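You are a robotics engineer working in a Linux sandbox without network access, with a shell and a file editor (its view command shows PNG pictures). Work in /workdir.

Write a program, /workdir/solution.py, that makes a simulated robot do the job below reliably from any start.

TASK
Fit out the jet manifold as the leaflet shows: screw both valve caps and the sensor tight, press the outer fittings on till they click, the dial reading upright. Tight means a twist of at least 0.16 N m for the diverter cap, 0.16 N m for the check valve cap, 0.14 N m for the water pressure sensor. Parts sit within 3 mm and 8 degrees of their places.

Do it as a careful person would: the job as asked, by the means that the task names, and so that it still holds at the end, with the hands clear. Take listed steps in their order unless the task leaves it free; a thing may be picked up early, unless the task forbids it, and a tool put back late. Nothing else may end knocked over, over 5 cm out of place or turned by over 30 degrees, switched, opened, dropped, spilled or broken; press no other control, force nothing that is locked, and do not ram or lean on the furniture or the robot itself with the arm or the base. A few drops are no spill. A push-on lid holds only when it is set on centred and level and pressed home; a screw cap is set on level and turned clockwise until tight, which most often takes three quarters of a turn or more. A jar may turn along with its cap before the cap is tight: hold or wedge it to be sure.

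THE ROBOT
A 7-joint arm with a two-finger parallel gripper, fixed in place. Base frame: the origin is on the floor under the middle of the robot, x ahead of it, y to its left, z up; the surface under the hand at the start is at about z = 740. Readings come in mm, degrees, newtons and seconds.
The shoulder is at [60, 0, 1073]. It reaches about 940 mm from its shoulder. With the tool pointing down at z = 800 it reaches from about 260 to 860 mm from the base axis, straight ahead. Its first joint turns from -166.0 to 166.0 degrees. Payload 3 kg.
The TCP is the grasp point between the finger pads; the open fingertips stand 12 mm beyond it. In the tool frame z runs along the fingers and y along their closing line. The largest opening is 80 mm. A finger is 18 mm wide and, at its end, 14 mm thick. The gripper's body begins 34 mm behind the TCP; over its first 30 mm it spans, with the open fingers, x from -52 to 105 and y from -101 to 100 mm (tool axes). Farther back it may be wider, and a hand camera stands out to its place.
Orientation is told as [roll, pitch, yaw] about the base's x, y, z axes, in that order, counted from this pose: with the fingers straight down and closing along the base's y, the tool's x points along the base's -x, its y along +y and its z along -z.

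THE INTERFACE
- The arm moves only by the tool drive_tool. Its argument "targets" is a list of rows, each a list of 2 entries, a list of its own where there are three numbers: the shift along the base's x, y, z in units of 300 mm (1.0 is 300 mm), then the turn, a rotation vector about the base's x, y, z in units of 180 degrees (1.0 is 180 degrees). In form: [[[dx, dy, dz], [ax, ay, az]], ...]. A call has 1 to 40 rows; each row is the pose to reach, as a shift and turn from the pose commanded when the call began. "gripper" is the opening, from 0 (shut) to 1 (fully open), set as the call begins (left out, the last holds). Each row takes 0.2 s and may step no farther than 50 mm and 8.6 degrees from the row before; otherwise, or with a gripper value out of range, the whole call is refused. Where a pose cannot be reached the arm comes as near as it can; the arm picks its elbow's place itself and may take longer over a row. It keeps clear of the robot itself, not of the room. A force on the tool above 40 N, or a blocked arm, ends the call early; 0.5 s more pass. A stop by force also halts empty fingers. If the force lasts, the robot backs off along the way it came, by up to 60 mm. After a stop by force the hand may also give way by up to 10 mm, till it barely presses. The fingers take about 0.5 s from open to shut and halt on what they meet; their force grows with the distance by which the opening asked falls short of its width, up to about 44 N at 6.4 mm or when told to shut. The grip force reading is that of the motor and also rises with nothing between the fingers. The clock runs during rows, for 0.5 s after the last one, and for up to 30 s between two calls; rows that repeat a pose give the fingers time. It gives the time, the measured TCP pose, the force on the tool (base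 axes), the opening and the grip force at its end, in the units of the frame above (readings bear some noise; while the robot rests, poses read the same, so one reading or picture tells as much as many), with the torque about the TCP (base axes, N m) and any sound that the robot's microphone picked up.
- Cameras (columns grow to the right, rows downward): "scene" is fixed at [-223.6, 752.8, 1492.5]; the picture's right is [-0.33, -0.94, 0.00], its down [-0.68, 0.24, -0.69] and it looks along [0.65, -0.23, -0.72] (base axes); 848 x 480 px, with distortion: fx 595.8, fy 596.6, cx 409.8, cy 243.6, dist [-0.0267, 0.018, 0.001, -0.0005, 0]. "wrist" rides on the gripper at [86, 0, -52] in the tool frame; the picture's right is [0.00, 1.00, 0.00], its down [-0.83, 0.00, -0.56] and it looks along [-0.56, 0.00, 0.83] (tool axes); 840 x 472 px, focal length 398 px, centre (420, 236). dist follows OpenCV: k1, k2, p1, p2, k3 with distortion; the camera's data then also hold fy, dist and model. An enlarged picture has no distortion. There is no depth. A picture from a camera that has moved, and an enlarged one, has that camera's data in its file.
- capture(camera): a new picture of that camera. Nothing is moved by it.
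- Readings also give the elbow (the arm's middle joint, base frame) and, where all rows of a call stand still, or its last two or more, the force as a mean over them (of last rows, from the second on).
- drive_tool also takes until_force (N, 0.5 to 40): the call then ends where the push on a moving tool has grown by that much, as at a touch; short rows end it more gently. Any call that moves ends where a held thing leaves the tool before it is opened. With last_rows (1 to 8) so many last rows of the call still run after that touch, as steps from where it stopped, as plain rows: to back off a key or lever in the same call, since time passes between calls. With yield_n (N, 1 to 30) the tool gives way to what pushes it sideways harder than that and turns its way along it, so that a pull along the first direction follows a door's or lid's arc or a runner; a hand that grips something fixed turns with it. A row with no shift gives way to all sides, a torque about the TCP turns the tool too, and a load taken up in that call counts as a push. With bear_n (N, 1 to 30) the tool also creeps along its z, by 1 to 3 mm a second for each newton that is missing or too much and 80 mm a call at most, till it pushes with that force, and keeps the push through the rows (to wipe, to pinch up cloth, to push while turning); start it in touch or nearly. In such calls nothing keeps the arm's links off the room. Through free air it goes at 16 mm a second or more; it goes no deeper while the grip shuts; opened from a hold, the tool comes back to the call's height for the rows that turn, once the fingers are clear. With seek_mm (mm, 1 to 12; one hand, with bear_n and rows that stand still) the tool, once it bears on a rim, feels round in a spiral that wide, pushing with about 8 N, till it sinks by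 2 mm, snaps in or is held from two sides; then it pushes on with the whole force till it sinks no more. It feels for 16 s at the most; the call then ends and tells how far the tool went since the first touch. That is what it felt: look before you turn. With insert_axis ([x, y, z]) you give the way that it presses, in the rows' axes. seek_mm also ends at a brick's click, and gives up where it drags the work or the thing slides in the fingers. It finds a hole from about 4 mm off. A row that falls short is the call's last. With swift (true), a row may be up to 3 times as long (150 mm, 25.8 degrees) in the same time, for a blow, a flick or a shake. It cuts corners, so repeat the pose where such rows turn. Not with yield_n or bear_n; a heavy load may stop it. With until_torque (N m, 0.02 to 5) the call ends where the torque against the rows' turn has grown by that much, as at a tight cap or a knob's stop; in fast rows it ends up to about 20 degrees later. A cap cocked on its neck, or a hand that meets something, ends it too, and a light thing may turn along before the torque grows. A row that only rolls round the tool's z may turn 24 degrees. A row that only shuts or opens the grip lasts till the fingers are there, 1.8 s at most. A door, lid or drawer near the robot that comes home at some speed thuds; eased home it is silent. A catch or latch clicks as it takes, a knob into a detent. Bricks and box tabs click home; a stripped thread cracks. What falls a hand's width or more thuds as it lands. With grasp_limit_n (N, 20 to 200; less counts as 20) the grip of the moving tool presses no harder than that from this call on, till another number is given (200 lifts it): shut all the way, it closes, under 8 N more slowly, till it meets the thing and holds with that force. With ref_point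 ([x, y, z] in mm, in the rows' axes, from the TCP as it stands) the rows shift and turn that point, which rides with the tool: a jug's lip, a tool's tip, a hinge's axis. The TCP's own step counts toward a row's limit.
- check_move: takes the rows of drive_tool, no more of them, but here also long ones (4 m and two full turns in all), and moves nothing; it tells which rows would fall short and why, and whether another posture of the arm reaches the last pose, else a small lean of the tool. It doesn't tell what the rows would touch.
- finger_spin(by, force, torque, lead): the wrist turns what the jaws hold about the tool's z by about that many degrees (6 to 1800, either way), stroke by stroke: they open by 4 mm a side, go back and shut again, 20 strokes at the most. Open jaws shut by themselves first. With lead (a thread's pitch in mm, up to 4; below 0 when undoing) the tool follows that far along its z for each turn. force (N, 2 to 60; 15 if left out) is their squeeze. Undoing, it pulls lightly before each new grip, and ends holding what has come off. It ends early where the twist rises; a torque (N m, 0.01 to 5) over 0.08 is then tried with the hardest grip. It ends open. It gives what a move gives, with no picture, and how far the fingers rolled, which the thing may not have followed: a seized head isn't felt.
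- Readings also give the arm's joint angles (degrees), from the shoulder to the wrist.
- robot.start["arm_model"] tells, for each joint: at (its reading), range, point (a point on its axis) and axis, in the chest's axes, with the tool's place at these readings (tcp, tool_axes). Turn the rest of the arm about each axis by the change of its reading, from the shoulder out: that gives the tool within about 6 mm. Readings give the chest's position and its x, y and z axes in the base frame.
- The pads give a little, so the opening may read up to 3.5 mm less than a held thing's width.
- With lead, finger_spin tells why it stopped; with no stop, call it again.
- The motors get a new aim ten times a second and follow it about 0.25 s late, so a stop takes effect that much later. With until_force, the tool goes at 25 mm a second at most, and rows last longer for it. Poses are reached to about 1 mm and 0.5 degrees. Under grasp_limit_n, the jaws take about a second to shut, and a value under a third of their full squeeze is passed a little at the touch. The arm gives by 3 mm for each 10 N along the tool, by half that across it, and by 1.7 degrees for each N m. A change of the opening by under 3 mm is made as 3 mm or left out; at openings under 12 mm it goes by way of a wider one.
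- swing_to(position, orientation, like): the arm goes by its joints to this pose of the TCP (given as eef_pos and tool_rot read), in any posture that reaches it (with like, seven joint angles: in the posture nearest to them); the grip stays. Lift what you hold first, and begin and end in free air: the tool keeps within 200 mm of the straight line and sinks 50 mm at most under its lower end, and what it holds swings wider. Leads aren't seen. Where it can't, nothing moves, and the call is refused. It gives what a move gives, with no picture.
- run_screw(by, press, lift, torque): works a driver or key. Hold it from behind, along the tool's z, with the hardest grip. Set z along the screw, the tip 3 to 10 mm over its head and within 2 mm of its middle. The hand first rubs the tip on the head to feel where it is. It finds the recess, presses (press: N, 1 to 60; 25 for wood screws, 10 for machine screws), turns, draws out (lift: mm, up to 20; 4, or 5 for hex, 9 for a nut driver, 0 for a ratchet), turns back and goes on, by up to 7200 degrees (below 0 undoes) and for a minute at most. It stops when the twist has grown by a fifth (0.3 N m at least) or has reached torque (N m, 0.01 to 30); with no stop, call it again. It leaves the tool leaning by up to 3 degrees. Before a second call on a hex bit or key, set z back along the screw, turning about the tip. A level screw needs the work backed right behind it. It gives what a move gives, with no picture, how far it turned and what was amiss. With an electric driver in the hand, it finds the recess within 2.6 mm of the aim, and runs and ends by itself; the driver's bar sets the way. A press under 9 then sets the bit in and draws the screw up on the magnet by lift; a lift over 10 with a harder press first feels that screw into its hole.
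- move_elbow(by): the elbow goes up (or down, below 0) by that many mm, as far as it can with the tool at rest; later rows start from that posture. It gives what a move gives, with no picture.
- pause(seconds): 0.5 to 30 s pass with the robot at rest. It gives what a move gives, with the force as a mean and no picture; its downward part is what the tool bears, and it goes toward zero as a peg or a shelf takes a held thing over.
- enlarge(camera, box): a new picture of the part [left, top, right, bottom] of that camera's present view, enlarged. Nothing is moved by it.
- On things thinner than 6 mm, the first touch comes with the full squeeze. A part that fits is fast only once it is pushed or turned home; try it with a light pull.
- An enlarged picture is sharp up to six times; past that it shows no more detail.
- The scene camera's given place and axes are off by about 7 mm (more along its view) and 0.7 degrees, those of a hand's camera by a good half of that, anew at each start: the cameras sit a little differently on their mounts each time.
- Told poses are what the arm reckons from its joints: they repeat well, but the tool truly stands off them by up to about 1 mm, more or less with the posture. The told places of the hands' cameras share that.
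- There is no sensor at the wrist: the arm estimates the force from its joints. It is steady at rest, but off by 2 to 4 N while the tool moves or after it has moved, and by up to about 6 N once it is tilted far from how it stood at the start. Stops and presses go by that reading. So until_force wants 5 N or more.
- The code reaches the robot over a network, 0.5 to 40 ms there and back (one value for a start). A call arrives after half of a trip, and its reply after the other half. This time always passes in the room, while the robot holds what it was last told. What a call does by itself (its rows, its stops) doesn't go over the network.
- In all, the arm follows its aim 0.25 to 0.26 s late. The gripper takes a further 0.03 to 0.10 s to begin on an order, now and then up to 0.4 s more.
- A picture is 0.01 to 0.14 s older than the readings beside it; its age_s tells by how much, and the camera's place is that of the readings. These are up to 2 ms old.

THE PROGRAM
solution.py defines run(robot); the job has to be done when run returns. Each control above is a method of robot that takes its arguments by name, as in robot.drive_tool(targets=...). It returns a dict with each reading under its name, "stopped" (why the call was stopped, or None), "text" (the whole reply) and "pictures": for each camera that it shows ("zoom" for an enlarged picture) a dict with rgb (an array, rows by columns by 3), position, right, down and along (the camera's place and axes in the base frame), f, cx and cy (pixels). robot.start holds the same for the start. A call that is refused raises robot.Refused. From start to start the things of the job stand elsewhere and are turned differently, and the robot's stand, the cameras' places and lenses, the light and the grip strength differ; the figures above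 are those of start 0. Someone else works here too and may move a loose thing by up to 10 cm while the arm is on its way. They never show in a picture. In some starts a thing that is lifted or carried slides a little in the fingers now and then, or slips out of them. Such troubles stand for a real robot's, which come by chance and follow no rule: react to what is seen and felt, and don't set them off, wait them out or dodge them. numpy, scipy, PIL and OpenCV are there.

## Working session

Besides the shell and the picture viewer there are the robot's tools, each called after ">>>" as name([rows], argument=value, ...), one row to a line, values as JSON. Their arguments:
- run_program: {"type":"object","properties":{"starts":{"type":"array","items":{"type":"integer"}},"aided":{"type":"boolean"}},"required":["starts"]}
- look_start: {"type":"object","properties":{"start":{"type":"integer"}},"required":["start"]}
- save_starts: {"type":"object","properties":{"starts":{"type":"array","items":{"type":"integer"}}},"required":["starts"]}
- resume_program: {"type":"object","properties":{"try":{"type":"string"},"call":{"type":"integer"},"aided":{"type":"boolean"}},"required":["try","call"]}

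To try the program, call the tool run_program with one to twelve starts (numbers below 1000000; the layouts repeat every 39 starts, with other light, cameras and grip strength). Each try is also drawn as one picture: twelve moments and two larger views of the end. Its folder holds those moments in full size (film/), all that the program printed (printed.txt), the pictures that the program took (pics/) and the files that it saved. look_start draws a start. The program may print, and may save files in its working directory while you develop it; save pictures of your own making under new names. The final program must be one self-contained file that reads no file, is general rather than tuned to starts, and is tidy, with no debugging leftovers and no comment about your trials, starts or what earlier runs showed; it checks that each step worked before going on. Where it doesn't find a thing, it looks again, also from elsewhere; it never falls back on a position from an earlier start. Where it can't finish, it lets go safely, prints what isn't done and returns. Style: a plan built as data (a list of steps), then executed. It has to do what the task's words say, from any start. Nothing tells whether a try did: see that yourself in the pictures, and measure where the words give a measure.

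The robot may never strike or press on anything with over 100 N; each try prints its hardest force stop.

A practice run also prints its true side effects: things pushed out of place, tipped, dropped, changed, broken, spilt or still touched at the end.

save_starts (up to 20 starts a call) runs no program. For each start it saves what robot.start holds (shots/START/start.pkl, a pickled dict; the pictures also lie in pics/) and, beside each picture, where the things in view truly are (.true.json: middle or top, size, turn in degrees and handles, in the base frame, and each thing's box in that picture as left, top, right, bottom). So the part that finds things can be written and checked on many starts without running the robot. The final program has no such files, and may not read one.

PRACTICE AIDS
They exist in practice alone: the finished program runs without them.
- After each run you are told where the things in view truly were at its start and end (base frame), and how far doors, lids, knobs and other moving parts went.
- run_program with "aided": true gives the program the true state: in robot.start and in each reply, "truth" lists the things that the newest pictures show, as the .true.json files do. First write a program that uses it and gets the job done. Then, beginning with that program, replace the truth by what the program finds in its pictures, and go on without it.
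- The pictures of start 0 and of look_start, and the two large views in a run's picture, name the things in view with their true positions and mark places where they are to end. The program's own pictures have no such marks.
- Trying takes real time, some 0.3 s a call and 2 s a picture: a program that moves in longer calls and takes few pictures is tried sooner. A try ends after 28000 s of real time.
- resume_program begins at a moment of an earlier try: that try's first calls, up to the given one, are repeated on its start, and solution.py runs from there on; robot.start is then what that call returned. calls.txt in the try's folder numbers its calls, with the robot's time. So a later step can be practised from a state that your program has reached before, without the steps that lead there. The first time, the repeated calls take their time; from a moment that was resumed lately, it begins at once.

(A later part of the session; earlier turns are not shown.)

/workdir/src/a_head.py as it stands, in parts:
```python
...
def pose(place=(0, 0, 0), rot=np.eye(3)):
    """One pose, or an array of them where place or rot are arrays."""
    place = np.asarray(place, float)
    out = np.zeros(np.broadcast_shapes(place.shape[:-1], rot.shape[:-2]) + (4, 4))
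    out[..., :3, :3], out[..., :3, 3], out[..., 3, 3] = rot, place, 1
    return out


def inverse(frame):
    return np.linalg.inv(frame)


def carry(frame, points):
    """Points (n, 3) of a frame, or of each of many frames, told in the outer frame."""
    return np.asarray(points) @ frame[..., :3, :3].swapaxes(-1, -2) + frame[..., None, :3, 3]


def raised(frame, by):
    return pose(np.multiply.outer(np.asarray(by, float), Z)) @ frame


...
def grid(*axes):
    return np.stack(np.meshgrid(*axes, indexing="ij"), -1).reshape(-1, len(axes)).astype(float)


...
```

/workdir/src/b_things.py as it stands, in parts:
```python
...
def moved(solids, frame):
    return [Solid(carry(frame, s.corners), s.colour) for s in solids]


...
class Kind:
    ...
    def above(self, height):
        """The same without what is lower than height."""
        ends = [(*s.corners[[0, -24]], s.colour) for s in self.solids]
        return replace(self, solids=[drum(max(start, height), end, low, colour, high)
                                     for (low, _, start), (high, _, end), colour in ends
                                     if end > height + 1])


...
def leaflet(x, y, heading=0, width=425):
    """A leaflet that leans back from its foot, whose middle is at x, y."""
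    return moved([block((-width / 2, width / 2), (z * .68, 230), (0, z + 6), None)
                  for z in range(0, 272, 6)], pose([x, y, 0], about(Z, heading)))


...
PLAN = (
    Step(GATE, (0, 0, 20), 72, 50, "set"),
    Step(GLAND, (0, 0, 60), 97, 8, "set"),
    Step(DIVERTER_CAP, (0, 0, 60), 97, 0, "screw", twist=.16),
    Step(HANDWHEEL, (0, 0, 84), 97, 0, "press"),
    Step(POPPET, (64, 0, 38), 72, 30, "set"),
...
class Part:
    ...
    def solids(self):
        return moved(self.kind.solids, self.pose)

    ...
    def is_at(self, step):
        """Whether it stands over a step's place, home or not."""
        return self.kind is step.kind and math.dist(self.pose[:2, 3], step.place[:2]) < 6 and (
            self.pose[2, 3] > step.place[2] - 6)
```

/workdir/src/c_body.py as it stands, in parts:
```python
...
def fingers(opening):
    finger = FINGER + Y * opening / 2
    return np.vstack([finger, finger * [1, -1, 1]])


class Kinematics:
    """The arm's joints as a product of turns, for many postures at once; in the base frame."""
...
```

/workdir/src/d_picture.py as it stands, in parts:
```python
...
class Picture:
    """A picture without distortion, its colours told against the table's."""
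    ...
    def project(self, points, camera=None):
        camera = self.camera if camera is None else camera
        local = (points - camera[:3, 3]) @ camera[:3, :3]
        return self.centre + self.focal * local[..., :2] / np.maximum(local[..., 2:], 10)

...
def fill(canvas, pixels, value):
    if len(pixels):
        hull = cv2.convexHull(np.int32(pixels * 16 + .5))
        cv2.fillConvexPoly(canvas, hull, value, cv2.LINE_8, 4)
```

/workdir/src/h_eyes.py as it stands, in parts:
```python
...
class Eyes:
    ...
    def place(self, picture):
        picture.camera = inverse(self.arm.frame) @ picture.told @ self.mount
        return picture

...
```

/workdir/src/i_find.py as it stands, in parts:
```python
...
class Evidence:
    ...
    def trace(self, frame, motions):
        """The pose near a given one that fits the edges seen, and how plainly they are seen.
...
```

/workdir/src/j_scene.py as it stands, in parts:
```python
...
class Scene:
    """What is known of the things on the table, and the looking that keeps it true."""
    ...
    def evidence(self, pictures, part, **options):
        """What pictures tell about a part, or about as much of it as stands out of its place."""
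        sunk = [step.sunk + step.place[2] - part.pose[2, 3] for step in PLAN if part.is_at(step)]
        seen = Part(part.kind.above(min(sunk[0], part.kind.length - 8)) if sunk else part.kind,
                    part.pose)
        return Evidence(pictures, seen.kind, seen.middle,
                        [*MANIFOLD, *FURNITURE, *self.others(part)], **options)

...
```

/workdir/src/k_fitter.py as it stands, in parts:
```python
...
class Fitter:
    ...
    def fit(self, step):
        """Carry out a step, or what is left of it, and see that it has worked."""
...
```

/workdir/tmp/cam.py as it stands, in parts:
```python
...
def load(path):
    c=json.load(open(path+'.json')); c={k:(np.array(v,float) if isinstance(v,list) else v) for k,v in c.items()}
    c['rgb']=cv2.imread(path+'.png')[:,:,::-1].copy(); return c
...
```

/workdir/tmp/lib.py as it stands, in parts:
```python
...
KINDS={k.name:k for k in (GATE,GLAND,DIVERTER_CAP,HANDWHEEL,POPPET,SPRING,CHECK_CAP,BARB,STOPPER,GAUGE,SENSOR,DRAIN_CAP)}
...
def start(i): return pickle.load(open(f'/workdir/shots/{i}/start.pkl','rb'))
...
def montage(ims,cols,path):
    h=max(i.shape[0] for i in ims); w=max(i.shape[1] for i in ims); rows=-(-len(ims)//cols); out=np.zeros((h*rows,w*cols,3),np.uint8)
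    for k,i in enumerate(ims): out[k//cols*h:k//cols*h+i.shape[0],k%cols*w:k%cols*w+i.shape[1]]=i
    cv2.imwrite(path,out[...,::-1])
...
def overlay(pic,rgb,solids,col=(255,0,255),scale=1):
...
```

```bash
cd /workdir; c(){ awk -v a=$2 -v b=$3 '$1>=a && $1<=b' runs/021_start$1/log.txt | cut -c1-${4:-150}; echo; }; c 14 250 269; c 22 585 602 220; c 1 230 242; c 28 498 520 ; c 28 545 575; c 2 33 42; c 3 78 90; c 3 135 150
```

```text
251 432s p47 reach spring at(-104.1 140.8 19.0) h12  err(0.0 -0.4 -0.0) tilt 0/0 0.61 0.51
252 434s p47 shut spring at(-104.1 140.8 19.0) h12  err(0.4 0.9 -0.1) tilt 1/0 21.30 21.00
257 441s p48 hover spring at(64.1 0.5 123.1) h12 moved(-0.2 0.0 -0.1)(0.0 0.0 -0.0) err(0.6 -0.0 -0.1) tilt 1/0 0.56 0.51 0.02
258 442s p48 entry spring at(63.9 0.3 106.6) h12  err(1.0 0.0 0.4) tilt 1/0
259 446s p48 touch spring at(64.2 -0.0 69.3) h12  err(1.0 -0.4 0.0) tilt 1/0 50.32 52.00 0.50
265 454s p49 inspect spring at(64.0 -0.0 62.6) h6  err(-1.1 -1.3 -0.4) tilt 0/0 -0.44 0.62 0.29
265 454s p49 choose check valve cap [4.9]
269 462s p50 look ve cap at(52.6 126.0 15.0) h18 moved(-1.1 0.8 -0.3)(0.0 0.0 0.0) err(1.0 -0.3 0.2) tilt 0/0 0.49 0.24
269 462s p50 MISHAP found no way to take the check valve cap

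589 983s p104 inspect  gauge at(125.1 51.8 76.3) h6  err(0.8 0.1 1.1) tilt 0/0 spin 0 1.30 0.65 0.41
589 983s p104 choose water pressure sensor [8.4]
593 989s p105 look sensor at(356.8 105.2 15.0) h31 moved(-0.5 0.5 -0.4)(-1.3 0.4 2.6) err(0.4 -1.1 0.4) tilt 90/89 0.58 0.48
597 993s p106 reach sensor at(356.8 105.4 15.1) h30  err(0.5 -1.1 0.4) tilt 90/88 0.58 0.50
598 994s p106 shut sensor at(356.8 105.4 15.1) h30  err(1.1 0.2 0.3) tilt 90/88 29.80 30.00
600 997s p106   ! refused swing_to it found no way there; nothing moved [ -4.  56. -12.  40. -18.  97. -34.] [-102.   62.   87.  145.  -25.    5.  -52.]
601 999s p106 MISHAP the arm fell short

235 425s p43 hover poppet at(63.9 -0.2 105.1) h0 moved(-0.7 0.1 -0.5)(-0.0 -1.0 -0.0) err(0.5 0.9 -0.1) tilt 0/1 0.65 0.31 -0.02
236 426s p43 entry poppet at(64.2 -0.2 91.8) h1  err(1.2 0.5 -0.4) tilt 1/0
237 428s p43 touch poppet at(63.4 0.3 83.7) h1  err(1.3 1.0 -0.5) tilt 1/0 68.44 43.00 0.20
238 447s p43   seek the tool went since the first touch: [1.9, 1.0, 0.1]
238 447s p43 felt poppet at(62.6 1.7 52.8) h1  err(1.2 1.7 -1.3) tilt 3/1 37.54 7.92
239 448s p43 touch poppet at(62.9 1.8 52.9) h1  err(0.6 1.0 -1.3) tilt 3/1 37.64 43.00 2.10
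242 452s p43 MISHAP the arm fell short

502 898s p86 inspect e barb at(142.0 0.0 81.8) h6  err(1.1 0.4 0.1) tilt 0/0 spin -4 0.14 0.54 0.43
502 898s p86 choose blanking stopper [7.8]
506 904s p87 look topper at(-82.1 -268.6 12.2) h25 moved(-0.8 1.1 0.2)(1.4 0.5 3.2) err(1.4 -0.6 -0.3) tilt 90/90 0.49 0.32
510 909s p88 reach topper at(-82.2 -268.6 12.1) h25  err(1.4 -0.8 -0.3) tilt 90/89 0.61 0.41
511 910s p88 shut topper at(-82.2 -268.6 12.1) h25  err(-4.5 0.1 2.2) tilt 93/89 OFF 21.70 22.00
513 913s p88   ! swing_to None the force on the tool passed its limit at 40 N (the readings are from after the stop); the commanded pose is now the me
513 913s p88 MISHAP the force on the tool passed its limit at 40 N (the readings are from after the stop); the commanded pose is now the measured one
518 917s p89 hover topper at(-39.0 -154.1 22.6) h8 moved(-1.4 -0.0 -5.9)(-0.0 21.0 -0.0) err(-2.3 -0.3 -3.9) tilt 93/47 OFF 0.35 0.38 0.16

558 962s p99 stock 14
558 962s p99 choose blanking stopper [4.8]
559 969s p99   ! refused swing_to it found no way there; nothing moved [52. 43.  1. 68.  0. 77.  8.] [145.  41. -62. 150.   1.  13. -84.]
560 971s p99   ! refused swing_to it found no way there; nothing moved [ 96.  41. -28. 109.  -2.  45. -37.] [145.  41. -62. 150.   1.  13. -84.]
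561 972s p99   ! swing_to None the force on the tool passed its limit at 40 N (the readings are from after the stop); the commanded pose is now the me
561 972s p99 MISHAP the force on the tool passed its limit at 40 N (the readings are from after the stop); the commanded pose is now the measured one
569 982s p100 inspect topper at(176.0 0.0 82.8) h6  err(302.9 -15.9 37.3) tilt 90/0 OFF 5.73 0.36 -0.67

33 41s p11 calibrate 0.448 0.688
33 41s p11 leaflet [ 58. 171.   1.] 0.6123343
33 41s p11 stock 14  gauge(90.8 100.5 32.0)err(-0.2 -2.0 3.0) tilt 0/0 spin -1 OFF
33 41s p11 ahead hose barb
37 70s p12 look e barb at(-76.1 102.7 12.0) h3 moved(0.4 0.2 -0.0)(-0.4 0.5 -0.1) err(0.7 1.5 0.9) tilt 96/97 0.71 0.49
41 74s p13 reach e barb at(-76.0 102.6 12.0) h3  err(0.7 1.6 0.8) tilt 96/98 0.68 0.40
42 75s p13 shut e barb at(-76.0 102.6 12.0) h3  err(-4.2 2.8 1.0) tilt 95/98 OFF 29.70 24.00
42 75s p13 MISHAP the fingers missed the hose barb

80 134s p19 look r gate at(-96.5 14.9 21.7) h0 moved(0.3 0.2 0.0)(0.0 0.0 0.0) err(0.5 0.3 0.5) tilt 0/0 spin -4 0.56 0.41
84 138s p20 reach r gate at(-96.7 14.9 21.6) h0  err(0.7 0.2 0.3) tilt 0/0 spin -4 0.59 0.28
84 138s p20 spin r gate at(-96.7 14.9 21.6) h0 moved(0.0 0.0 0.0)(-0.0 0.0 -2.0) err(0.7 0.2 0.3) tilt 0/0 spin -6 0.10
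85 139s p20 shut r gate at(-96.7 14.9 21.6) h0  err(0.7 0.2 -0.7) tilt 0/0 spin -4 10.00 10.00
87 141s p20   ! drive_tool None stopped in row 3: the held thing left the tool; the commanded pose is now the measured one
87 141s p20 MISHAP stopped in row 3: the held thing left the tool; the commanded pose is now the measured one

139 215s p32 inspect r gate at(0.0 -0.0 41.3) h6  err(0.3 -0.8 -0.0) tilt 0/0 spin -4 -0.44 0.49 0.31
139 215s p32 choose stem gland [5.3]
143 224s p33 look  gland at(2.1 106.2 6.9) h12 moved(0.1 0.5 0.0)(0.0 0.0 0.0) err(-0.0 0.8 -0.0) tilt 0/0 0.54 0.51
147 228s p34 reach  gland at(2.7 106.5 7.0) h12  err(-0.1 0.1 -0.0) tilt 0/0 0.70 0.37
148 229s p34 shut  gland at(2.7 106.5 7.0) h12  err(0.8 -0.3 0.2) tilt 0/0 18.40 18.00
149 230s p34   ! drive_tool None stopped in row 2: the held thing left the tool; the commanded pose is now the measured one
149 230s p34 MISHAP stopped in row 2: the held thing left the tool; the commanded pose is now the measured one
```

```bash
cd /workdir; ls runs/021_start28/pics | head -8; ls runs/021_start28/pics | wc -l; cat runs/021_start28/pics/001_wrist.json | head -c 600; echo; du -sh runs; df -h /workdir | tail -1; python3 - <<'E'
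exec(open('/workdir/tmp/lib.py').read())
k=Kinematics(start(28)); print(k.low,k.high)
E
```

```text
000_scene.json
000_scene.png
000_wrist.json
000_wrist.png
003_wrist.json
003_wrist.png
007_wrist.json
007_wrist.png
326

1.5G	runs
/dev/vda        252G  3.1G   79G   4% /
[-164.  -99. -164.    6. -164.  -33. -209.] [164.  99. 164. 174. 164. 179. 119.]cat: runs/021_start28/pics/001_wrist.json: No such file or directory
```

```bash
cd /workdir; cat >> tmp/lib.py <<'E'
import builtins
builtins.note=lambda *a:None
def events(pattern,what=None):
    for f in sorted(glob.glob(f'/workdir/runs/{pattern}/events.pkl')):
        for e in pickle.load(open(f,'rb')):
            e['dir']=os.path.dirname(f); e['tag']=e['dir'].split('/')[-1].replace('_start','.')+':'+str(e['n'])
            if what is None or e['what'] in what: yield e
def evpic(e):
    b=f"{e['dir']}/pics/{e['n']:03d}_wrist"; d=json.load(open(b+'.json')); d['rgb']=cv2.imread(b+'.png')[...,::-1].copy()
    p=Picture(d,e['table']); p.rgb=d['rgb']
    for finger in np.split(fingers(e['width']),2):
        fill(p.open,p.project((finger[:,None]+grid(*[(-1.5,1.5)]*3)).reshape(-1,3),e['seat']@e['mount']),0)
    p.camera=inverse(e['frame'])@p.told@e['mount']; return p
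class Still:
    def __init__(s,e,p): s.tool=e['tool']; s.p=p; s.width=e['width']; s.frame=e['frame']
    def shoot(s): return s.p
    def look(s,*a): return s.p
def evscene(e):
    p=evpic(e); st=Still(e,p); sc=Scene(st,st); sc.leaflet=leaflet(85,184); part=Part(KINDS[e['kind']],e['before'])
    sc.parts=[Part(KINDS[k],f) for k,f in e['others']]+[part]; sc.heights=lambda *a:None
    return sc,part,p
def everr(e,frame):
    k=KINDS[e['kind']]; c=carry(frame,[Z*k.length/2])[0]
    L=[(carry(inverse(e['frame']),[t['centre']])[0]-c,t['tilt']) for t in e['truth']]
    return min(L,key=lambda x:np.linalg.norm(x[0])) if L else (np.full(3,np.nan),np.nan)
def evcrop(p,part,frames,half=60,scale=3,solids=None):
    c=np.int32(p.project(Part(part.kind,frames[0]).middle if solids is None else carry(frames[0],solids[0].corners).mean(0)))
    im=cv2.resize(p.rgb,None,fx=scale,fy=scale,interpolation=cv2.INTER_CUBIC)
    for f,col in zip(frames,((255,0,255),(0,255,255),(255,255,0))): overlay(p,im,moved(solids or part.kind.solids,f),col,scale)
    im=cv2.copyMakeBorder(im,*[half*scale]*4,cv2.BORDER_CONSTANT); x,y=np.clip(c,0,p.size)*scale
    return im[y:y+2*half*scale,x:x+2*half*scale].copy()
def label(im,text): cv2.putText(im,text,(3,14),0,.45,(255,255,0),1,cv2.LINE_AA); return im
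E
cat > tmp/v1.py <<'E'
exec(open('/workdir/tmp/lib.py').read())
ims=[]; seen=set()
for e in events('021_*',('inspect',)):
    if e['after'][2,3]-min((s for s in PLAN if s.kind.name==e['kind']),key=lambda s:math.dist(s.place[:2],e['after'][:2,3])).place[2]>2.2 and abs(everr(e,e['after'])[0]).max()<5 and e['kind'] not in seen:
        seen.add(e['kind']); sc,part,p=evscene(e); step=next(s for s in PLAN if part.is_at(s)); sol=part.kind.above(step.sunk).solids
        ims+= [label(evcrop(p,part,[pose(step.place)],45,3,sol),e['tag']), evcrop(p,part,[e['after']],45,3,sol)]
        q=evcrop(p,part,[pose(step.place)],45,3,sol); 
montage(ims,4,'tmp/v.png')
E
python3 tmp/v1.py
```

```text
Traceback (most recent call last):
  File "/workdir/tmp/v1.py", line 5, in <module>
    seen.add(e['kind']); sc,part,p=evscene(e); step=next(s for s in PLAN if part.is_at(s)); sol=part.kind.above(step.sunk).solids
                                   ~~~~~~~^^^
  File "<string>", line 74, in evscene
  File "<string>", line 64, in evpic
FileNotFoundError: [Errno 2] No such file or directory: '/workdir/runs/021_start0/pics/146_wrist.json'
```

View /workdir/tmp/v.png

```text
The path /workdir/tmp/v.png does not exist. Please provide a valid path.
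```

```bash
cd /workdir; ls runs/021_start0/pics | grep json | tr '\n' ' ' | sed 's/_wrist.json//g' | cut -c1-500; echo; grep capture runs/021_start0/calls.txt | cut -d' ' -f1 | tr '\n' ' ' | cut -c1-500; echo;  grep -E " (look|inspect)" runs/021_start0/log.txt | cut -d' ' -f1,3 | tr '\n' ' ' | cut -c1-200
```

```text
000_scene.json 000 003 007 011 014 018 021 025 029 032 036 039 044 049 054 062 065 069 080 089 092 096 099 103 106 109 113 118 122 130 139 145 149 157 160 169 173 178 185 230 234 238 246 259 263 268 275 283 289 293 305 313 317 321 329 332 373 378 382 390 407 416 419 422 425 428 431 434 437 440 449 452 455 458 461 464 467 470 473 481 485 488 491 494 497 500 503 506 514 517 521 524 527 530 533 536 539 

3 6 9 12 15 18 21 24 27 30 33 37 41 45 52 55 58 67 75 78 81 84 87 90 93 96 100 104 111 119 124 128 135 138 146 150 154 161 198 202 206 213 226 230 234 241 249 254 258 267 275 279 283 290 293 330 335 339 346 363 371 374 377 380 383 386 389 392 395 403 406 409 412 415 418 421 424 427 435 438 441 444 447 450 453 456 459 467 470 473 476 479 482 485 488 491 

37 p12 41 p13 67 p18 75 p19 100 p27 119 p30 124 p31 146 p35 150 p36 198 p39 202 p40 226 p43 230 p44 249 p47 254 p48 275 p51 279 p52 330 p56 335 p57 363 p60 371 p61 395 p69 403 p70 427 p78 435 p79 459 
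```

```bash
cd /workdir; python3 - <<'E'
p='/workdir/tmp/lib.py'; s=open(p).read()
s=s.replace('''b=f"{e['dir']}/pics/{e['n']:03d}_wrist";''','''b=sorted(glob.glob(e['dir']+'/pics/*_wrist.json'),key=lambda f:int(f.split('/')[-1].split('_')[0]))[e['pic']][:-5];''')
open(p,'w').write(s)
E
python3 tmp/v1.py
```

```text
(no output)
```

View /workdir/tmp/v.png

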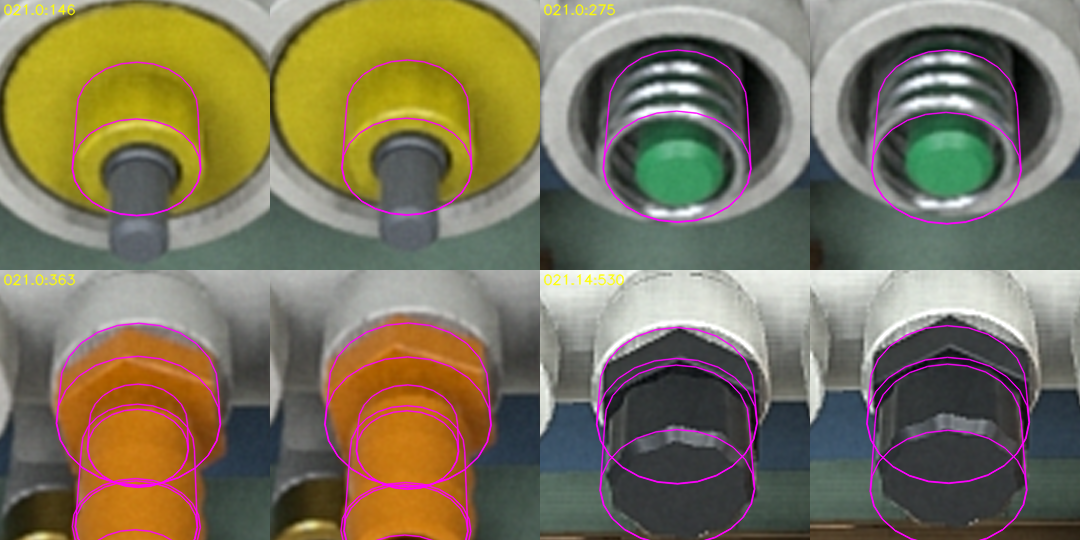

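```bash
cd /workdir; cat > tmp/v2.py <<'E'
exec(open('/workdir/tmp/lib.py').read())
from collections import defaultdict
R=defaultdict(list); A=[]
for e in events('021_*',('inspect',)):
    sc,part,p=evscene(e); step=next(s for s in PLAN if part.is_at(s)); part.pose=pose(step.place)
    err,tilt=everr(e,part.pose); ev=sc.evidence([p],part,slack=30)
    found=[ev.trace(raised(part.pose,h),np.diag([.5,.5,2,1,1,0])) for h in range(-9,13,3)]
    m=[pl+ev.fit(f)/2 for f,pl in found]; k=np.argmax(m); f,pl=found[k]
    if np.linalg.norm(err)<4: R[e['kind']].append((f[2,3]-step.place[2],found[3][0][2,3]-step.place[2],m[k]-m[3],found[3][1],ev.fit(found[3][0])))
    else: A.append((e['kind'][-6:],round(pl,2),round(ev.fit(f),2)))
for k,v in R.items():
    v=np.array(v); print(f'{k[-10:]:10}',len(v),'best z',v[:,0].min().round(1),v[:,0].max().round(1),'home z',v[:,1].min().round(1),v[:,1].max().round(1),'margin',v[:,2].max().round(2),'plain',v[:,3].min().round(2),'fit',v[:,4].min().round(2),np.median(v[:,4]).round(2))
print(A)
E
python3 tmp/v2.py
```

```text
erter gate 8 best z -2.6 -0.2 home z -0.7 -0.2 margin 0.03 plain 0.37 fit 0.19 0.3
stem gland 28 best z -0.4 3.0 home z -0.4 0.8 margin 0.07 plain 0.41 fit 0.37 0.4
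verter cap 7 best z -0.4 0.0 home z -0.0 0.3 margin 0.01 plain 0.53 fit 0.26 0.33
 handwheel 7 best z -0.1 1.7 home z -0.1 1.0 margin 0.02 plain 0.43 fit 0.5 0.51
lve poppet 8 best z -2.3 -0.6 home z -1.1 -0.5 margin 0.07 plain 0.58 fit 0.25 0.36
oil spring 9 best z -4.8 0.0 home z -0.8 0.7 margin 0.18 plain 0.42 fit 0.25 0.28
 valve cap 7 best z 0.0 0.9 home z 0.2 0.9 margin 0.0 plain 0.47 fit 0.23 0.3
hose barb  31 best z -0.0 3.2 home z -0.2 1.3 margin 0.03 plain 0.48 fit 0.33 0.43
ng stopper 8 best z -1.5 -0.1 home z -0.6 0.2 margin 0.02 plain 0.51 fit 0.12 0.2
sure gauge 6 best z 0.4 1.8 home z 0.4 1.2 margin 0.01 plain 0.61 fit 0.29 0.38
ure sensor 5 best z -2.3 -0.5 home z -0.9 -0.5 margin 0.02 plain 0.44 fit 0.09 0.12
drain cap  5 best z -0.2 0.8 home z -0.1 0.5 margin 0.02 plain 0.67 fit 0.47 0.49
[('r gate', np.float64(0.23), np.float64(-0.66)), (' gland', np.float64(0.19), np.float64(-0.65)), ('sensor', np.float64(0.2), np.float64(-0.17)), ('sensor', np.float64(0.2), np.float64(-0.18)), (' gland', np.float64(0.25), np.float64(-0.69)), ('ve cap', np.float64(0.34), np.float64(-0.7)), ('ve cap', np.float64(0.35), np.float64(-0.7)), ('ve cap', np.float64(0.36), np.float64(-0.7)), ('r gate', np.float64(0.24), np.float64(-0.72)), ('dwheel', np.float64(0.32), np.float64(-0.79)), (' gauge', np.float64(0.3), np.float64(-0.26)), (' gauge', np.float64(0.31), np.float64(-0.25)), ('sensor', np.float64(0.22), np.float64(-0.15)), ('sensor', np.float64(0.28), np.float64(-0.28)), ('sensor', np.float64(0.26), np.float64(-0.2)), ('sensor', np.float64(0.26), np.float64(-0.27)), ('ve cap', np.float64(0.33), np.float64(-0.66)), ('topper', np.float64(0.34), np.float64(-0.66)), ('topper', np.float64(0.33), np.float64(-0.66)), ('sensor', np.float64(0.23), np.float64(-0.18)), ('sensor',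 np.float64(0.24), np.float64(-0.18)), ('r gate', np.float64(0.23), np.float64(-0.61)), (' gland', np.float64(0.28), np.float64(-0.55)), (' gauge', np.float64(0.22), np.float64(-0.56))]
```

```bash
cd /workdir; cat > tmp/v3.py <<'E'
exec(open('/workdir/tmp/lib.py').read())
from collections import defaultdict
R=defaultdict(list); A=[]; ims=[]
for e in events(sys.argv[1],('look','reach')):
    sc,part,p=evscene(e); f=e['after']; part.pose=f; ev=sc.evidence([p],part)
    err,tilt=everr(e,f); fit=ev.fit(f); pl=ev.trace(f,np.eye(6)/9)[1]
    if np.linalg.norm(err)<6:
        R[e['kind'],e['what']].append((pl,fit,np.linalg.norm(err)))
        if fit<.12 and len(ims)<12 and sum(e['dir'] in x[1] and e['kind'] in x[1] for x in ims)<2: ims.append((label(evcrop(p,part,[f],130,1),f"{e['tag']} {e['what']} {fit:.2f}"),e['dir']+e['kind']))
    else: A.append((e['what'],e['kind'][-6:],round(float(pl),2),round(float(fit),2)))
for k,v in sorted(R.items()):
    v=np.array(v); print(f'{k[0][-10:]:10} {k[1]:5}',len(v),'plain',v[:,0].min().round(2),'fit',v[:,1].min().round(2),np.median(v[:,1]).round(2),'err',np.median(v[:,2]).round(1),v[:,2].max().round(1))
print(A); montage([i for i,_ in ims],4,'tmp/v.png')
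E
python3 tmp/v3.py '021_*'
```

```text
ng stopper look  15 plain 0.45 fit 0.22 0.33 err 1.4 4.9
ng stopper reach 12 plain 0.48 fit 0.2 0.33 err 1.4 4.4
 valve cap look  11 plain 0.43 fit 0.22 0.36 err 0.8 1.7
 valve cap reach 7 plain 0.5 fit 0.31 0.41 err 0.9 1.7
lve poppet look  8 plain 0.59 fit 0.34 0.46 err 1.8 2.2
lve poppet reach 8 plain 0.64 fit 0.18 0.4 err 1.5 1.8
oil spring look  7 plain 0.51 fit 0.21 0.53 err 0.9 1.9
oil spring reach 7 plain 0.47 fit 0.39 0.5 err 0.9 1.8
verter cap look  7 plain 0.59 fit 0.42 0.44 err 1.6 2.6
verter cap reach 7 plain 0.5 fit 0.25 0.36 err 1.7 2.5
erter gate look  9 plain 0.46 fit 0.4 0.42 err 1.0 1.7
erter gate reach 9 plain 0.5 fit 0.28 0.39 err 0.8 1.5
drain cap  look  5 plain 0.66 fit 0.43 0.5 err 1.1 2.1
drain cap  reach 5 plain 0.7 fit -0.02 0.45 err 1.1 2.3
hose barb  look  34 plain 0.61 fit 0.21 0.48 err 1.4 2.6
hose barb  reach 34 plain 0.59 fit 0.33 0.46 err 1.3 2.6
sure gauge look  11 plain 0.46 fit 0.02 0.24 err 1.2 3.9
sure gauge reach 8 plain 0.53 fit 0.14 0.34 err 1.1 2.6
stem gland look  15 plain 0.52 fit 0.38 0.49 err 1.4 3.2
stem gland reach 14 plain 0.53 fit 0.09 0.4 err 1.9 3.2
 handwheel look  7 plain 0.42 fit 0.37 0.5 err 1.2 1.6
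 handwheel reach 7 plain 0.42 fit 0.37 0.39 err 1.2 1.6
ure sensor look  21 plain 0.43 fit 0.08 0.29 err 1.1 3.4
ure sensor reach 17 plain 0.43 fit -0.1 0.39 err 1.2 3.4
[('look', 'r gate', 0.15, -0.88), ('look', ' gland', 0.23, -0.69), ('reach', ' gland', 0.2, -0.8), ('look', 'dwheel', 0.27, -0.76), ('look', 've cap', 0.22, 0.07)]
```

View /workdir/tmp/v.png

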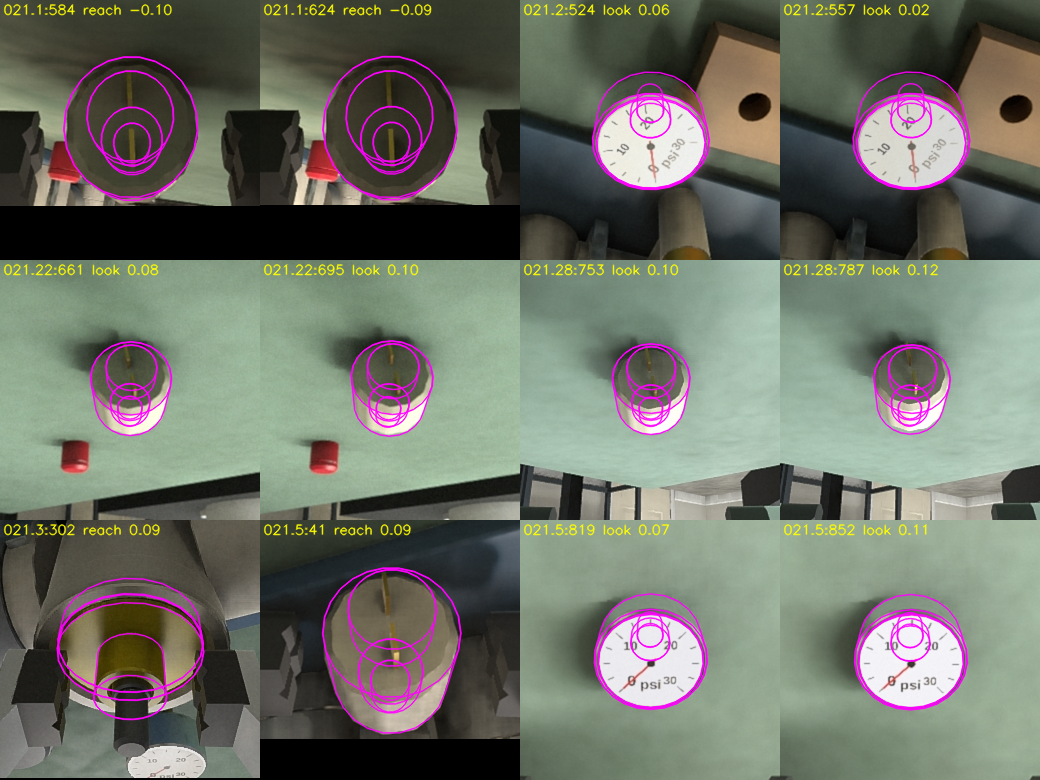

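```bash
cd /workdir; grep -h -E "topper" runs/021_start*/log.txt | grep OFF | grep -v inspect | cut -c1-140; echo; for s in 14 22 0 1 2 3 5 28; do grep -E " hover " runs/021_start$s/log.txt | python3 -c "
import sys,re
for l in sys.stdin:
    m=re.search(r'moved\((.*?)\)\((.*?)\) err\((.*?)\)',l)
    if not m: print($s,l[:140]); continue
    a,b,c=[[float(x) for x in g.split()] for g in m.groups()]
    if max(map(abs,a))>1.3 or max(map(abs,b))>2.5 or max(map(abs,c))>2.2: print($s,l.strip()[:150])
"; done; awk '$1>=518 && $1<=558' runs/021_start28/log.txt | cut -c1-140
```

```text
37 73s p12 look topper at(246.9 -13.7 12.2) h27 moved(4.6 3.2 -2.4)(-79.5 -3.5 -155.5) err(-4.1 -1.1 2.4) tilt 90/91 OFF 0.50 0.36
41 79s p13 look topper at(246.5 -12.8 12.2) h30 moved(-0.4 -0.8 0.2)(-1.2 -0.0 -2.6) err(-3.5 -0.3 2.3) tilt 90/91 OFF 0.51 0.38
45 83s p14 reach topper at(246.4 -13.6 12.1) h30  err(-3.6 -1.3 2.2) tilt 90/92 OFF 0.57 0.34
46 85s p14 shut topper at(246.4 -13.6 12.1) h30  err(-4.2 -2.0 2.5) tilt 90/92 OFF 36.40 36.00
58 104s p17 hover topper at(199.6 -270.3 42.1) h12 moved(0.2 -0.0 0.2)(0.0 -0.0 -0.0) err(0.5 0.7 3.3) tilt 91/90 OFF 0.35 0.21 -0.01
60 106s p17 down topper at(200.1 -269.8 15.9) h12  err(0.4 0.5 3.1) tilt 91/90 OFF 3.72
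426 798s p71 hover topper at(82.3 -208.4 42.0) h4 moved(-2.9 0.0 0.1)(-0.0 -1.7 0.0) err(5.3 0.2 0.5) tilt 90/92 OFF 0.46 0.39 0.19
429 800s p72 hover topper at(80.0 -210.2 42.7) h5 moved(0.0 0.0 0.1)(-0.0 -0.2 0.0) err(5.2 -0.1 0.2) tilt 88/90 OFF 0.41 0.40 0.02
431 803s p72 down topper at(80.1 -210.3 11.8) h5  err(5.2 0.0 0.3) tilt 88/90 OFF -0.46
511 910s p88 shut topper at(-82.2 -268.6 12.1) h25  err(-4.5 0.1 2.2) tilt 93/89 OFF 21.70 22.00
518 917s p89 hover topper at(-39.0 -154.1 22.6) h8 moved(-1.4 -0.0 -5.9)(-0.0 21.0 -0.0) err(-2.3 -0.3 -3.9) tilt 93/47 OFF 0.35 0.38 0.16
523 924s p90 hover topper at(-10.2 -210.3 49.1) h44 moved(0.1 -0.0 0.2)(0.0 -3.2 0.0) err(-3.1 -0.6 -4.3) tilt 46/3 OFF 0.41 0.45 0.06
526 926s p91 hover topper at(-10.9 -210.5 49.3) h48 moved(0.2 -0.0 0.3)(-0.0 -0.4 -0.0) err(-3.4 0.1 -4.9) tilt 42/0 OFF 0.46 0.44 -0.10
528 929s p91 down topper at(-9.8 -209.9 18.9) h48  err(-3.0 -0.5 -5.0) tilt 43/0 OFF -0.18
75 120s p18 hover topper at(347.1 -220.3 34.2) h19 moved(-9.1 0.0 5.8)(-0.0 -5.9 0.0) err(8.5 -0.3 -5.3) tilt 91/96 OFF 0.51 0.32 0.11
78 122s p19 hover topper at(340.3 -220.1 42.2) h25 moved(-0.0 0.0 -0.2)(0.0 -0.4 -0.0) err(8.7 0.4 -5.8) tilt 84/90 OFF 0.47 0.30 0.00
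80 125s p19 down topper at(340.1 -219.7 8.9) h25  err(8.3 0.1 -5.2) tilt 84/90 OFF -3.34

14 48 83s p14 hover e barb at(77.4 -230.5 40.9) h19 moved(-2.5 -0.0 0.3)(0.0 3.3 -0.0) err(2.0 0.6 -0.7) tilt 96/93 0.45 0.43 0.04
22 245 436s p53 hover dwheel at(0.8 0.4 124.4) h0 moved(-0.7 0.0 0.1)(0.0 9.5 -0.0) err(0.6 0.3 0.1) tilt 0/9 spin 1 0.43 0.40 0.04
22 282 498s p58 hover poppet at(60.5 1.5 104.6) h0 moved(-4.0 -0.1 -0.2)(0.1 6.0 -0.0) err(5.1 -0.8 -0.8) tilt 1/6 OFF 0.60 0.45 0.04
22 287 502s p59 hover poppet at(63.7 0.0 104.6) h6 moved(-0.2 -0.1 -0.2)(0.0 0.7 -0.0) err(6.6 -0.0 -0.4) tilt 6/1 OFF 0.64 0.44 0.00
22 478 838s p88 hover topper at(310.1 -179.8 42.2) h7 moved(0.2 -0.0 0.2)(-0.0 6.1 -0.0) err(1.7 -0.6 0.0) tilt 92/96 0.55 0.35 0.10
22 650 1063s p117 hover sensor at(311.6 -178.7 45.5) h9 moved(-2.2 0.1 0.1)(-0.0 -1.9 0.1) err(2.8 0.4 -1.5) tilt 92/88 OFF 0.52 0.44 0.07
0 52 91s p15 hover topper at(200.1 -272.3 42.8) h0 moved(-2.3 0.0 -0.2)(-0.0 12.0 0.0) err(-0.7 -0.5 2.8) tilt 91/90 0.37 0.37 0.06
0 55 94s p16 hover topper at(200.1 -271.2 42.5) h12 moved(-1.5 0.0 0.0)(-0.0 6.0 0.0) err(0.2 -0.5 2.5) tilt 91/90 0.45 0.45 0.06
0 58 104s p17 hover topper at(199.6 -270.3 42.1) h12 moved(0.2 -0.0 0.2)(0.0 -0.0 -0.0) err(0.5 0.7 3.3) tilt 91/90 OFF 0.35 0.21 -0.01
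0 135 213s p33 hover  gland at(-2.2 -2.3 122.0) h12 moved(2.7 0.0 2.6)(0.0 -8.3 0.0) err(-3.5 0.7 2.4) tilt 3/8 OFF 0.53 0.44 0.13
0 138 215s p34 hover  gland at(0.1 -0.4 123.9) h20 moved(-0.0 0.0 -0.1)(0.0 0.3 0.0) err(-3.6 1.0 2.9) tilt 9/0 OFF 0.54 0.44 0.01
0 290 503s p54 hover ve cap at(62.8 -0.4 111.5) h0 moved(-1.5 0.1 5.8)(-0.0 1.5 -0.0) err(-0.2 -0.4 0.5) tilt 0/2 0.59 0.40 0.26
1 48 90s p14 hover e barb at(-57.8 -282.0 41.2) h6 moved(-2.7 0.2 0.2)(0.0 6.0 0.0) err(1.9 -1.3 -1.1) tilt 96/96 0.59 0.34 0.05
1 129 196s p31 hover  gland at(0.1 0.1 121.5) h0 moved(-0.2 0.0 -0.2)(0.0 0.3 -0.0) err(2.3 1.3 -0.4) tilt 1/0 0.66 0.36 -0.12
1 426 798s p71 hover topper at(82.3 -208.4 42.0) h4 moved(-2.9 0.0 0.1)(-0.0 -1.7 0.0) err(5.3 0.2 0.5) tilt 90/92 OFF 0.46 0.39 0.19
1 429 800s p72 hover topper at(80.0 -210.2 42.7) h5 moved(0.0 0.0 0.1)(-0.0 -0.2 0.0) err(5.2 -0.1 0.2) tilt 88/90 OFF 0.41 0.40 0.02
1 531 931s p87 hover  gauge at(124.8 52.1 101.2) h6 moved(-0.1 0.0 -0.1)(0.0 -1.0 0.0) err(2.5 0.8 0.5) tilt 0/1 spin -1 0.57 0.33 -0.23
1 558 972s p91 hover sensor at(328.7 -191.4 38.9) h8 moved(-9.0 -0.0 6.0)(-0.0 -54.0 0.0) err(8.8 -0.5 -2.8) tilt 90/143 OFF 0.18 0.24 0.09
1 563 983s p92 hover sensor at(320.2 -190.2 45.4) h55 moved(0.0 0.0 0.0)(-0.0 -0.1 0.0) err(6.7 0.8 -3.8) tilt 37/90 OFF 0.21 0.38 -0.03
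2 109 170s p28 hover  gland at(-0.5 2.4 121.0) h0 moved(2.8 0.0 -0.1)(0.0 -5.5 0.0) err(-3.5 -1.0 0.1) tilt 0/6 OFF 0.64 0.26 0.05
2 112 172s p29 hover  gland at(0.1 0.2 120.3) h5 moved(0.1 0.0 0.1)(0.0 0.4 0.0) err(-3.9 -0.3 0.1) tilt 5/0 OFF 0.64 0.26 -0.01
3 48 81s p14 hover poppet at(334.2 -238.3 40.3) h18 moved(-4.3 0.1 6.5)(0.0 6.5 -0.0) err(7.7 -0.1 -4.6) tilt 0/6 OFF 0.62 0.50 0.09
3 51 83s p15 hover poppet at(340.1 -240.5 45.0) h24 moved(-0.1 0.1 0.0)(-0.0 0.0 0.0) err(7.1 -0.1 -4.6) tilt 6/0 OFF 0.57 0.49 0.01
3 309 449s p75 hover  gland at(3.1 0.2 117.8) h0 moved(2.9 0.1 2.9)(0.0 -0.9 -0.0) err(-2.5 0.1 -0.1) tilt 0/1 0.61 0.35 0.08
3 312 451s p76 hover  gland at(0.3 0.1 120.6) h0 moved(0.1 0.1 0.2)(0.0 -0.2 0.0) err(-3.3 0.6 -0.4) tilt 1/1 OFF 0.61 0.35 -0.02
5 48 78s p14 hover sensor at(349.2 -309.8 44.9) h14 moved(-0.7 -0.0 0.1)(0.0 12.8 0.0) err(0.6 -0.1 0.9) tilt 87/77 0.51 0.07 0.35
5 75 120s p18 hover topper at(347.1 -220.3 34.2) h19 moved(-9.1 0.0 5.8)(-0.0 -5.9 0.0) err(8.5 -0.3 -5.3) tilt 91/96 OFF 0.51 0.32 0.11
5 78 122s p19 hover topper at(340.3 -220.1 42.2) h25 moved(-0.0 0.0 -0.2)(0.0 -0.4 -0.0) err(8.7 0.4 -5.8) tilt 84/90 OFF 0.47 0.30 0.00
5 273 400s p66 hover  gland at(-1.3 -2.4 119.2) h0 moved(2.6 0.0 2.1)(-0.0 -5.0 -0.0) err(-2.5 0.3 0.2) tilt 0/5 0.60 0.37 0.08
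5 276 402s p67 hover  gland at(0.0 0.2 120.7) h5 moved(-0.3 -0.0 -0.1)(-0.0 0.7 -0.0) err(-3.0 -0.1 0.5) tilt 5/1 OFF 0.56 0.34 0.01
5 354 516s p87 hover  gland at(0.3 -0.3 121.2) h0 moved(0.1 -0.0 0.0)(-0.0 0.1 -0.0) err(-1.0 -0.2 2.3) tilt 1/0 0.62 0.38 -0.06
5 432 624s p107 hover  gland at(0.3 1.7 117.6) h0 moved(2.0 -0.0 3.6)(-0.0 0.3 0.0) err(-3.0 -0.7 -1.3) tilt 0/0 OFF 0.62 0.27 0.04
5 435 626s p108 hover  gland at(0.5 0.3 120.3) h0 moved(-0.2 -0.1 -0.1)(-0.0 -0.0 0.0) err(-2.6 0.1 -1.6) tilt 0/0 OFF 0.61 0.27 0.01
28 92 167s p20 hover  gauge at(337.9 -307.0 53.4) h13 moved(-18.1 0.0 2.1)(-0.0 -26.4 0.0) err(19.0 6.3 -5.2) tilt 62/29 OFF 0.27 0.22 0.07
28 95 171s p21 hover  gauge at(349.8 -320.2 51.5) h14 moved(-0.1 0.0 -0.2)(-0.0 0.3 0.0) err(19.3 5.8 -4.5) tilt 80/55 OFF 0.23 0.28 -0.01
28 165 263s p32 hover er cap at(1.2 0.7 123.0) h0 moved(-1.4 0.1 0.1)(-0.0 0.5 -0.0) err(1.8 -1.0 0.0) tilt 0/0 0.64 0.38 0.05
28 383 640s p74 hover ve cap at(64.4 -0.0 115.5) h6 moved(0.7 -0.0 1.6)(0.0 1.5 -0.0) err(0.9 0.2 0.5) tilt 1/1 0.59 0.52 0.07
28 518 917s p89 hover topper at(-39.0 -154.1 22.6) h8 moved(-1.4 -0.0 -5.9)(-0.0 21.0 -0.0) err(-2.3 -0.3 -3.9) tilt 93/47 OFF 0.35 0.38 0.16
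28 523 924s p90 hover topper at(-10.2 -210.3 49.1) h44 moved(0.1 -0.0 0.2)(0.0 -3.2 0.0) err(-3.1 -0.6 -4.3) tilt 46/3 OFF 0.41 0.45 0.06
28 526 926s p91 hover topper at(-10.9 -210.5 49.3) h48 moved(0.2 -0.0 0.3)(-0.0 -0.4 -0.0) err(-3.4 0.1 -4.9) tilt 42/0 OFF 0.46 0.44 -0.10
28 741 1246s p133 hover sensor at(12.7 -206.8 43.2) h2 moved(-4.5 0.1 1.6)(-0.0 -1.8 0.1) err(3.7 -0.5 -1.8) tilt 89/88 OFF 0.57 0.43 0.11
28 744 1248s p134 hover sensor at(10.1 -210.1 44.9) h4 moved(-0.1 0.0 -0.1)(-0.0 0.2 0.0) err(3.6 -1.0 -1.8) tilt 91/90 OFF 0.59 0.44 -0.00
518 917s p89 hover topper at(-39.0 -154.1 22.6) h8 moved(-1.4 -0.0 -5.9)(-0.0 21.0 -0.0) err(-2.3 -0.3 -3.9) tilt 93/47 OFF 0.35 0.38 0.16
523 924s p90 hover topper at(-10.2 -210.3 49.1) h44 moved(0.1 -0.0 0.2)(0.0 -3.2 0.0) err(-3.1 -0.6 -4.3) tilt 46/3 OFF 0.41 0.45 0.06
526 926s p91 hover topper at(-10.9 -210.5 49.3) h48 moved(0.2 -0.0 0.3)(-0.0 -0.4 -0.0) err(-3.4 0.1 -4.9) tilt 42/0 OFF 0.46 0.44 -0.10
528 929s p91 down topper at(-9.8 -209.9 18.9) h48  err(-3.0 -0.5 -5.0) tilt 43/0 OFF -0.18
537 939s p92 inspect topper at(175.9 0.0 82.7) h6  err(302.8 -15.9 38.3) tilt 90/0 OFF 5.64 0.37 -0.67
558 962s p99 stock 14
558 962s p99 choose blanking stopper [4.8]
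```

```bash
cd /workdir; cat > tmp/v4.py <<'E'
exec(open('/workdir/tmp/lib.py').read())
ims=[]
for e in events('02*',('hover',)):
    if e['tag'] in sys.argv[1:]:
        sc,part,p=evscene(e); im=cv2.resize(overlay(p,p.rgb.copy(),part.solids),None,fx=1,fy=1)[60:472,250:590]
        ims.append(label(im.copy(),e['tag']))
montage(ims,4,'tmp/v.png')
E
python3 tmp/v4.py 021.5:48 021.1:426 021.3:48 021.0:135 021.5:75 021.1:558 021.0:290 021.28:92
```

```text
(no output)
```

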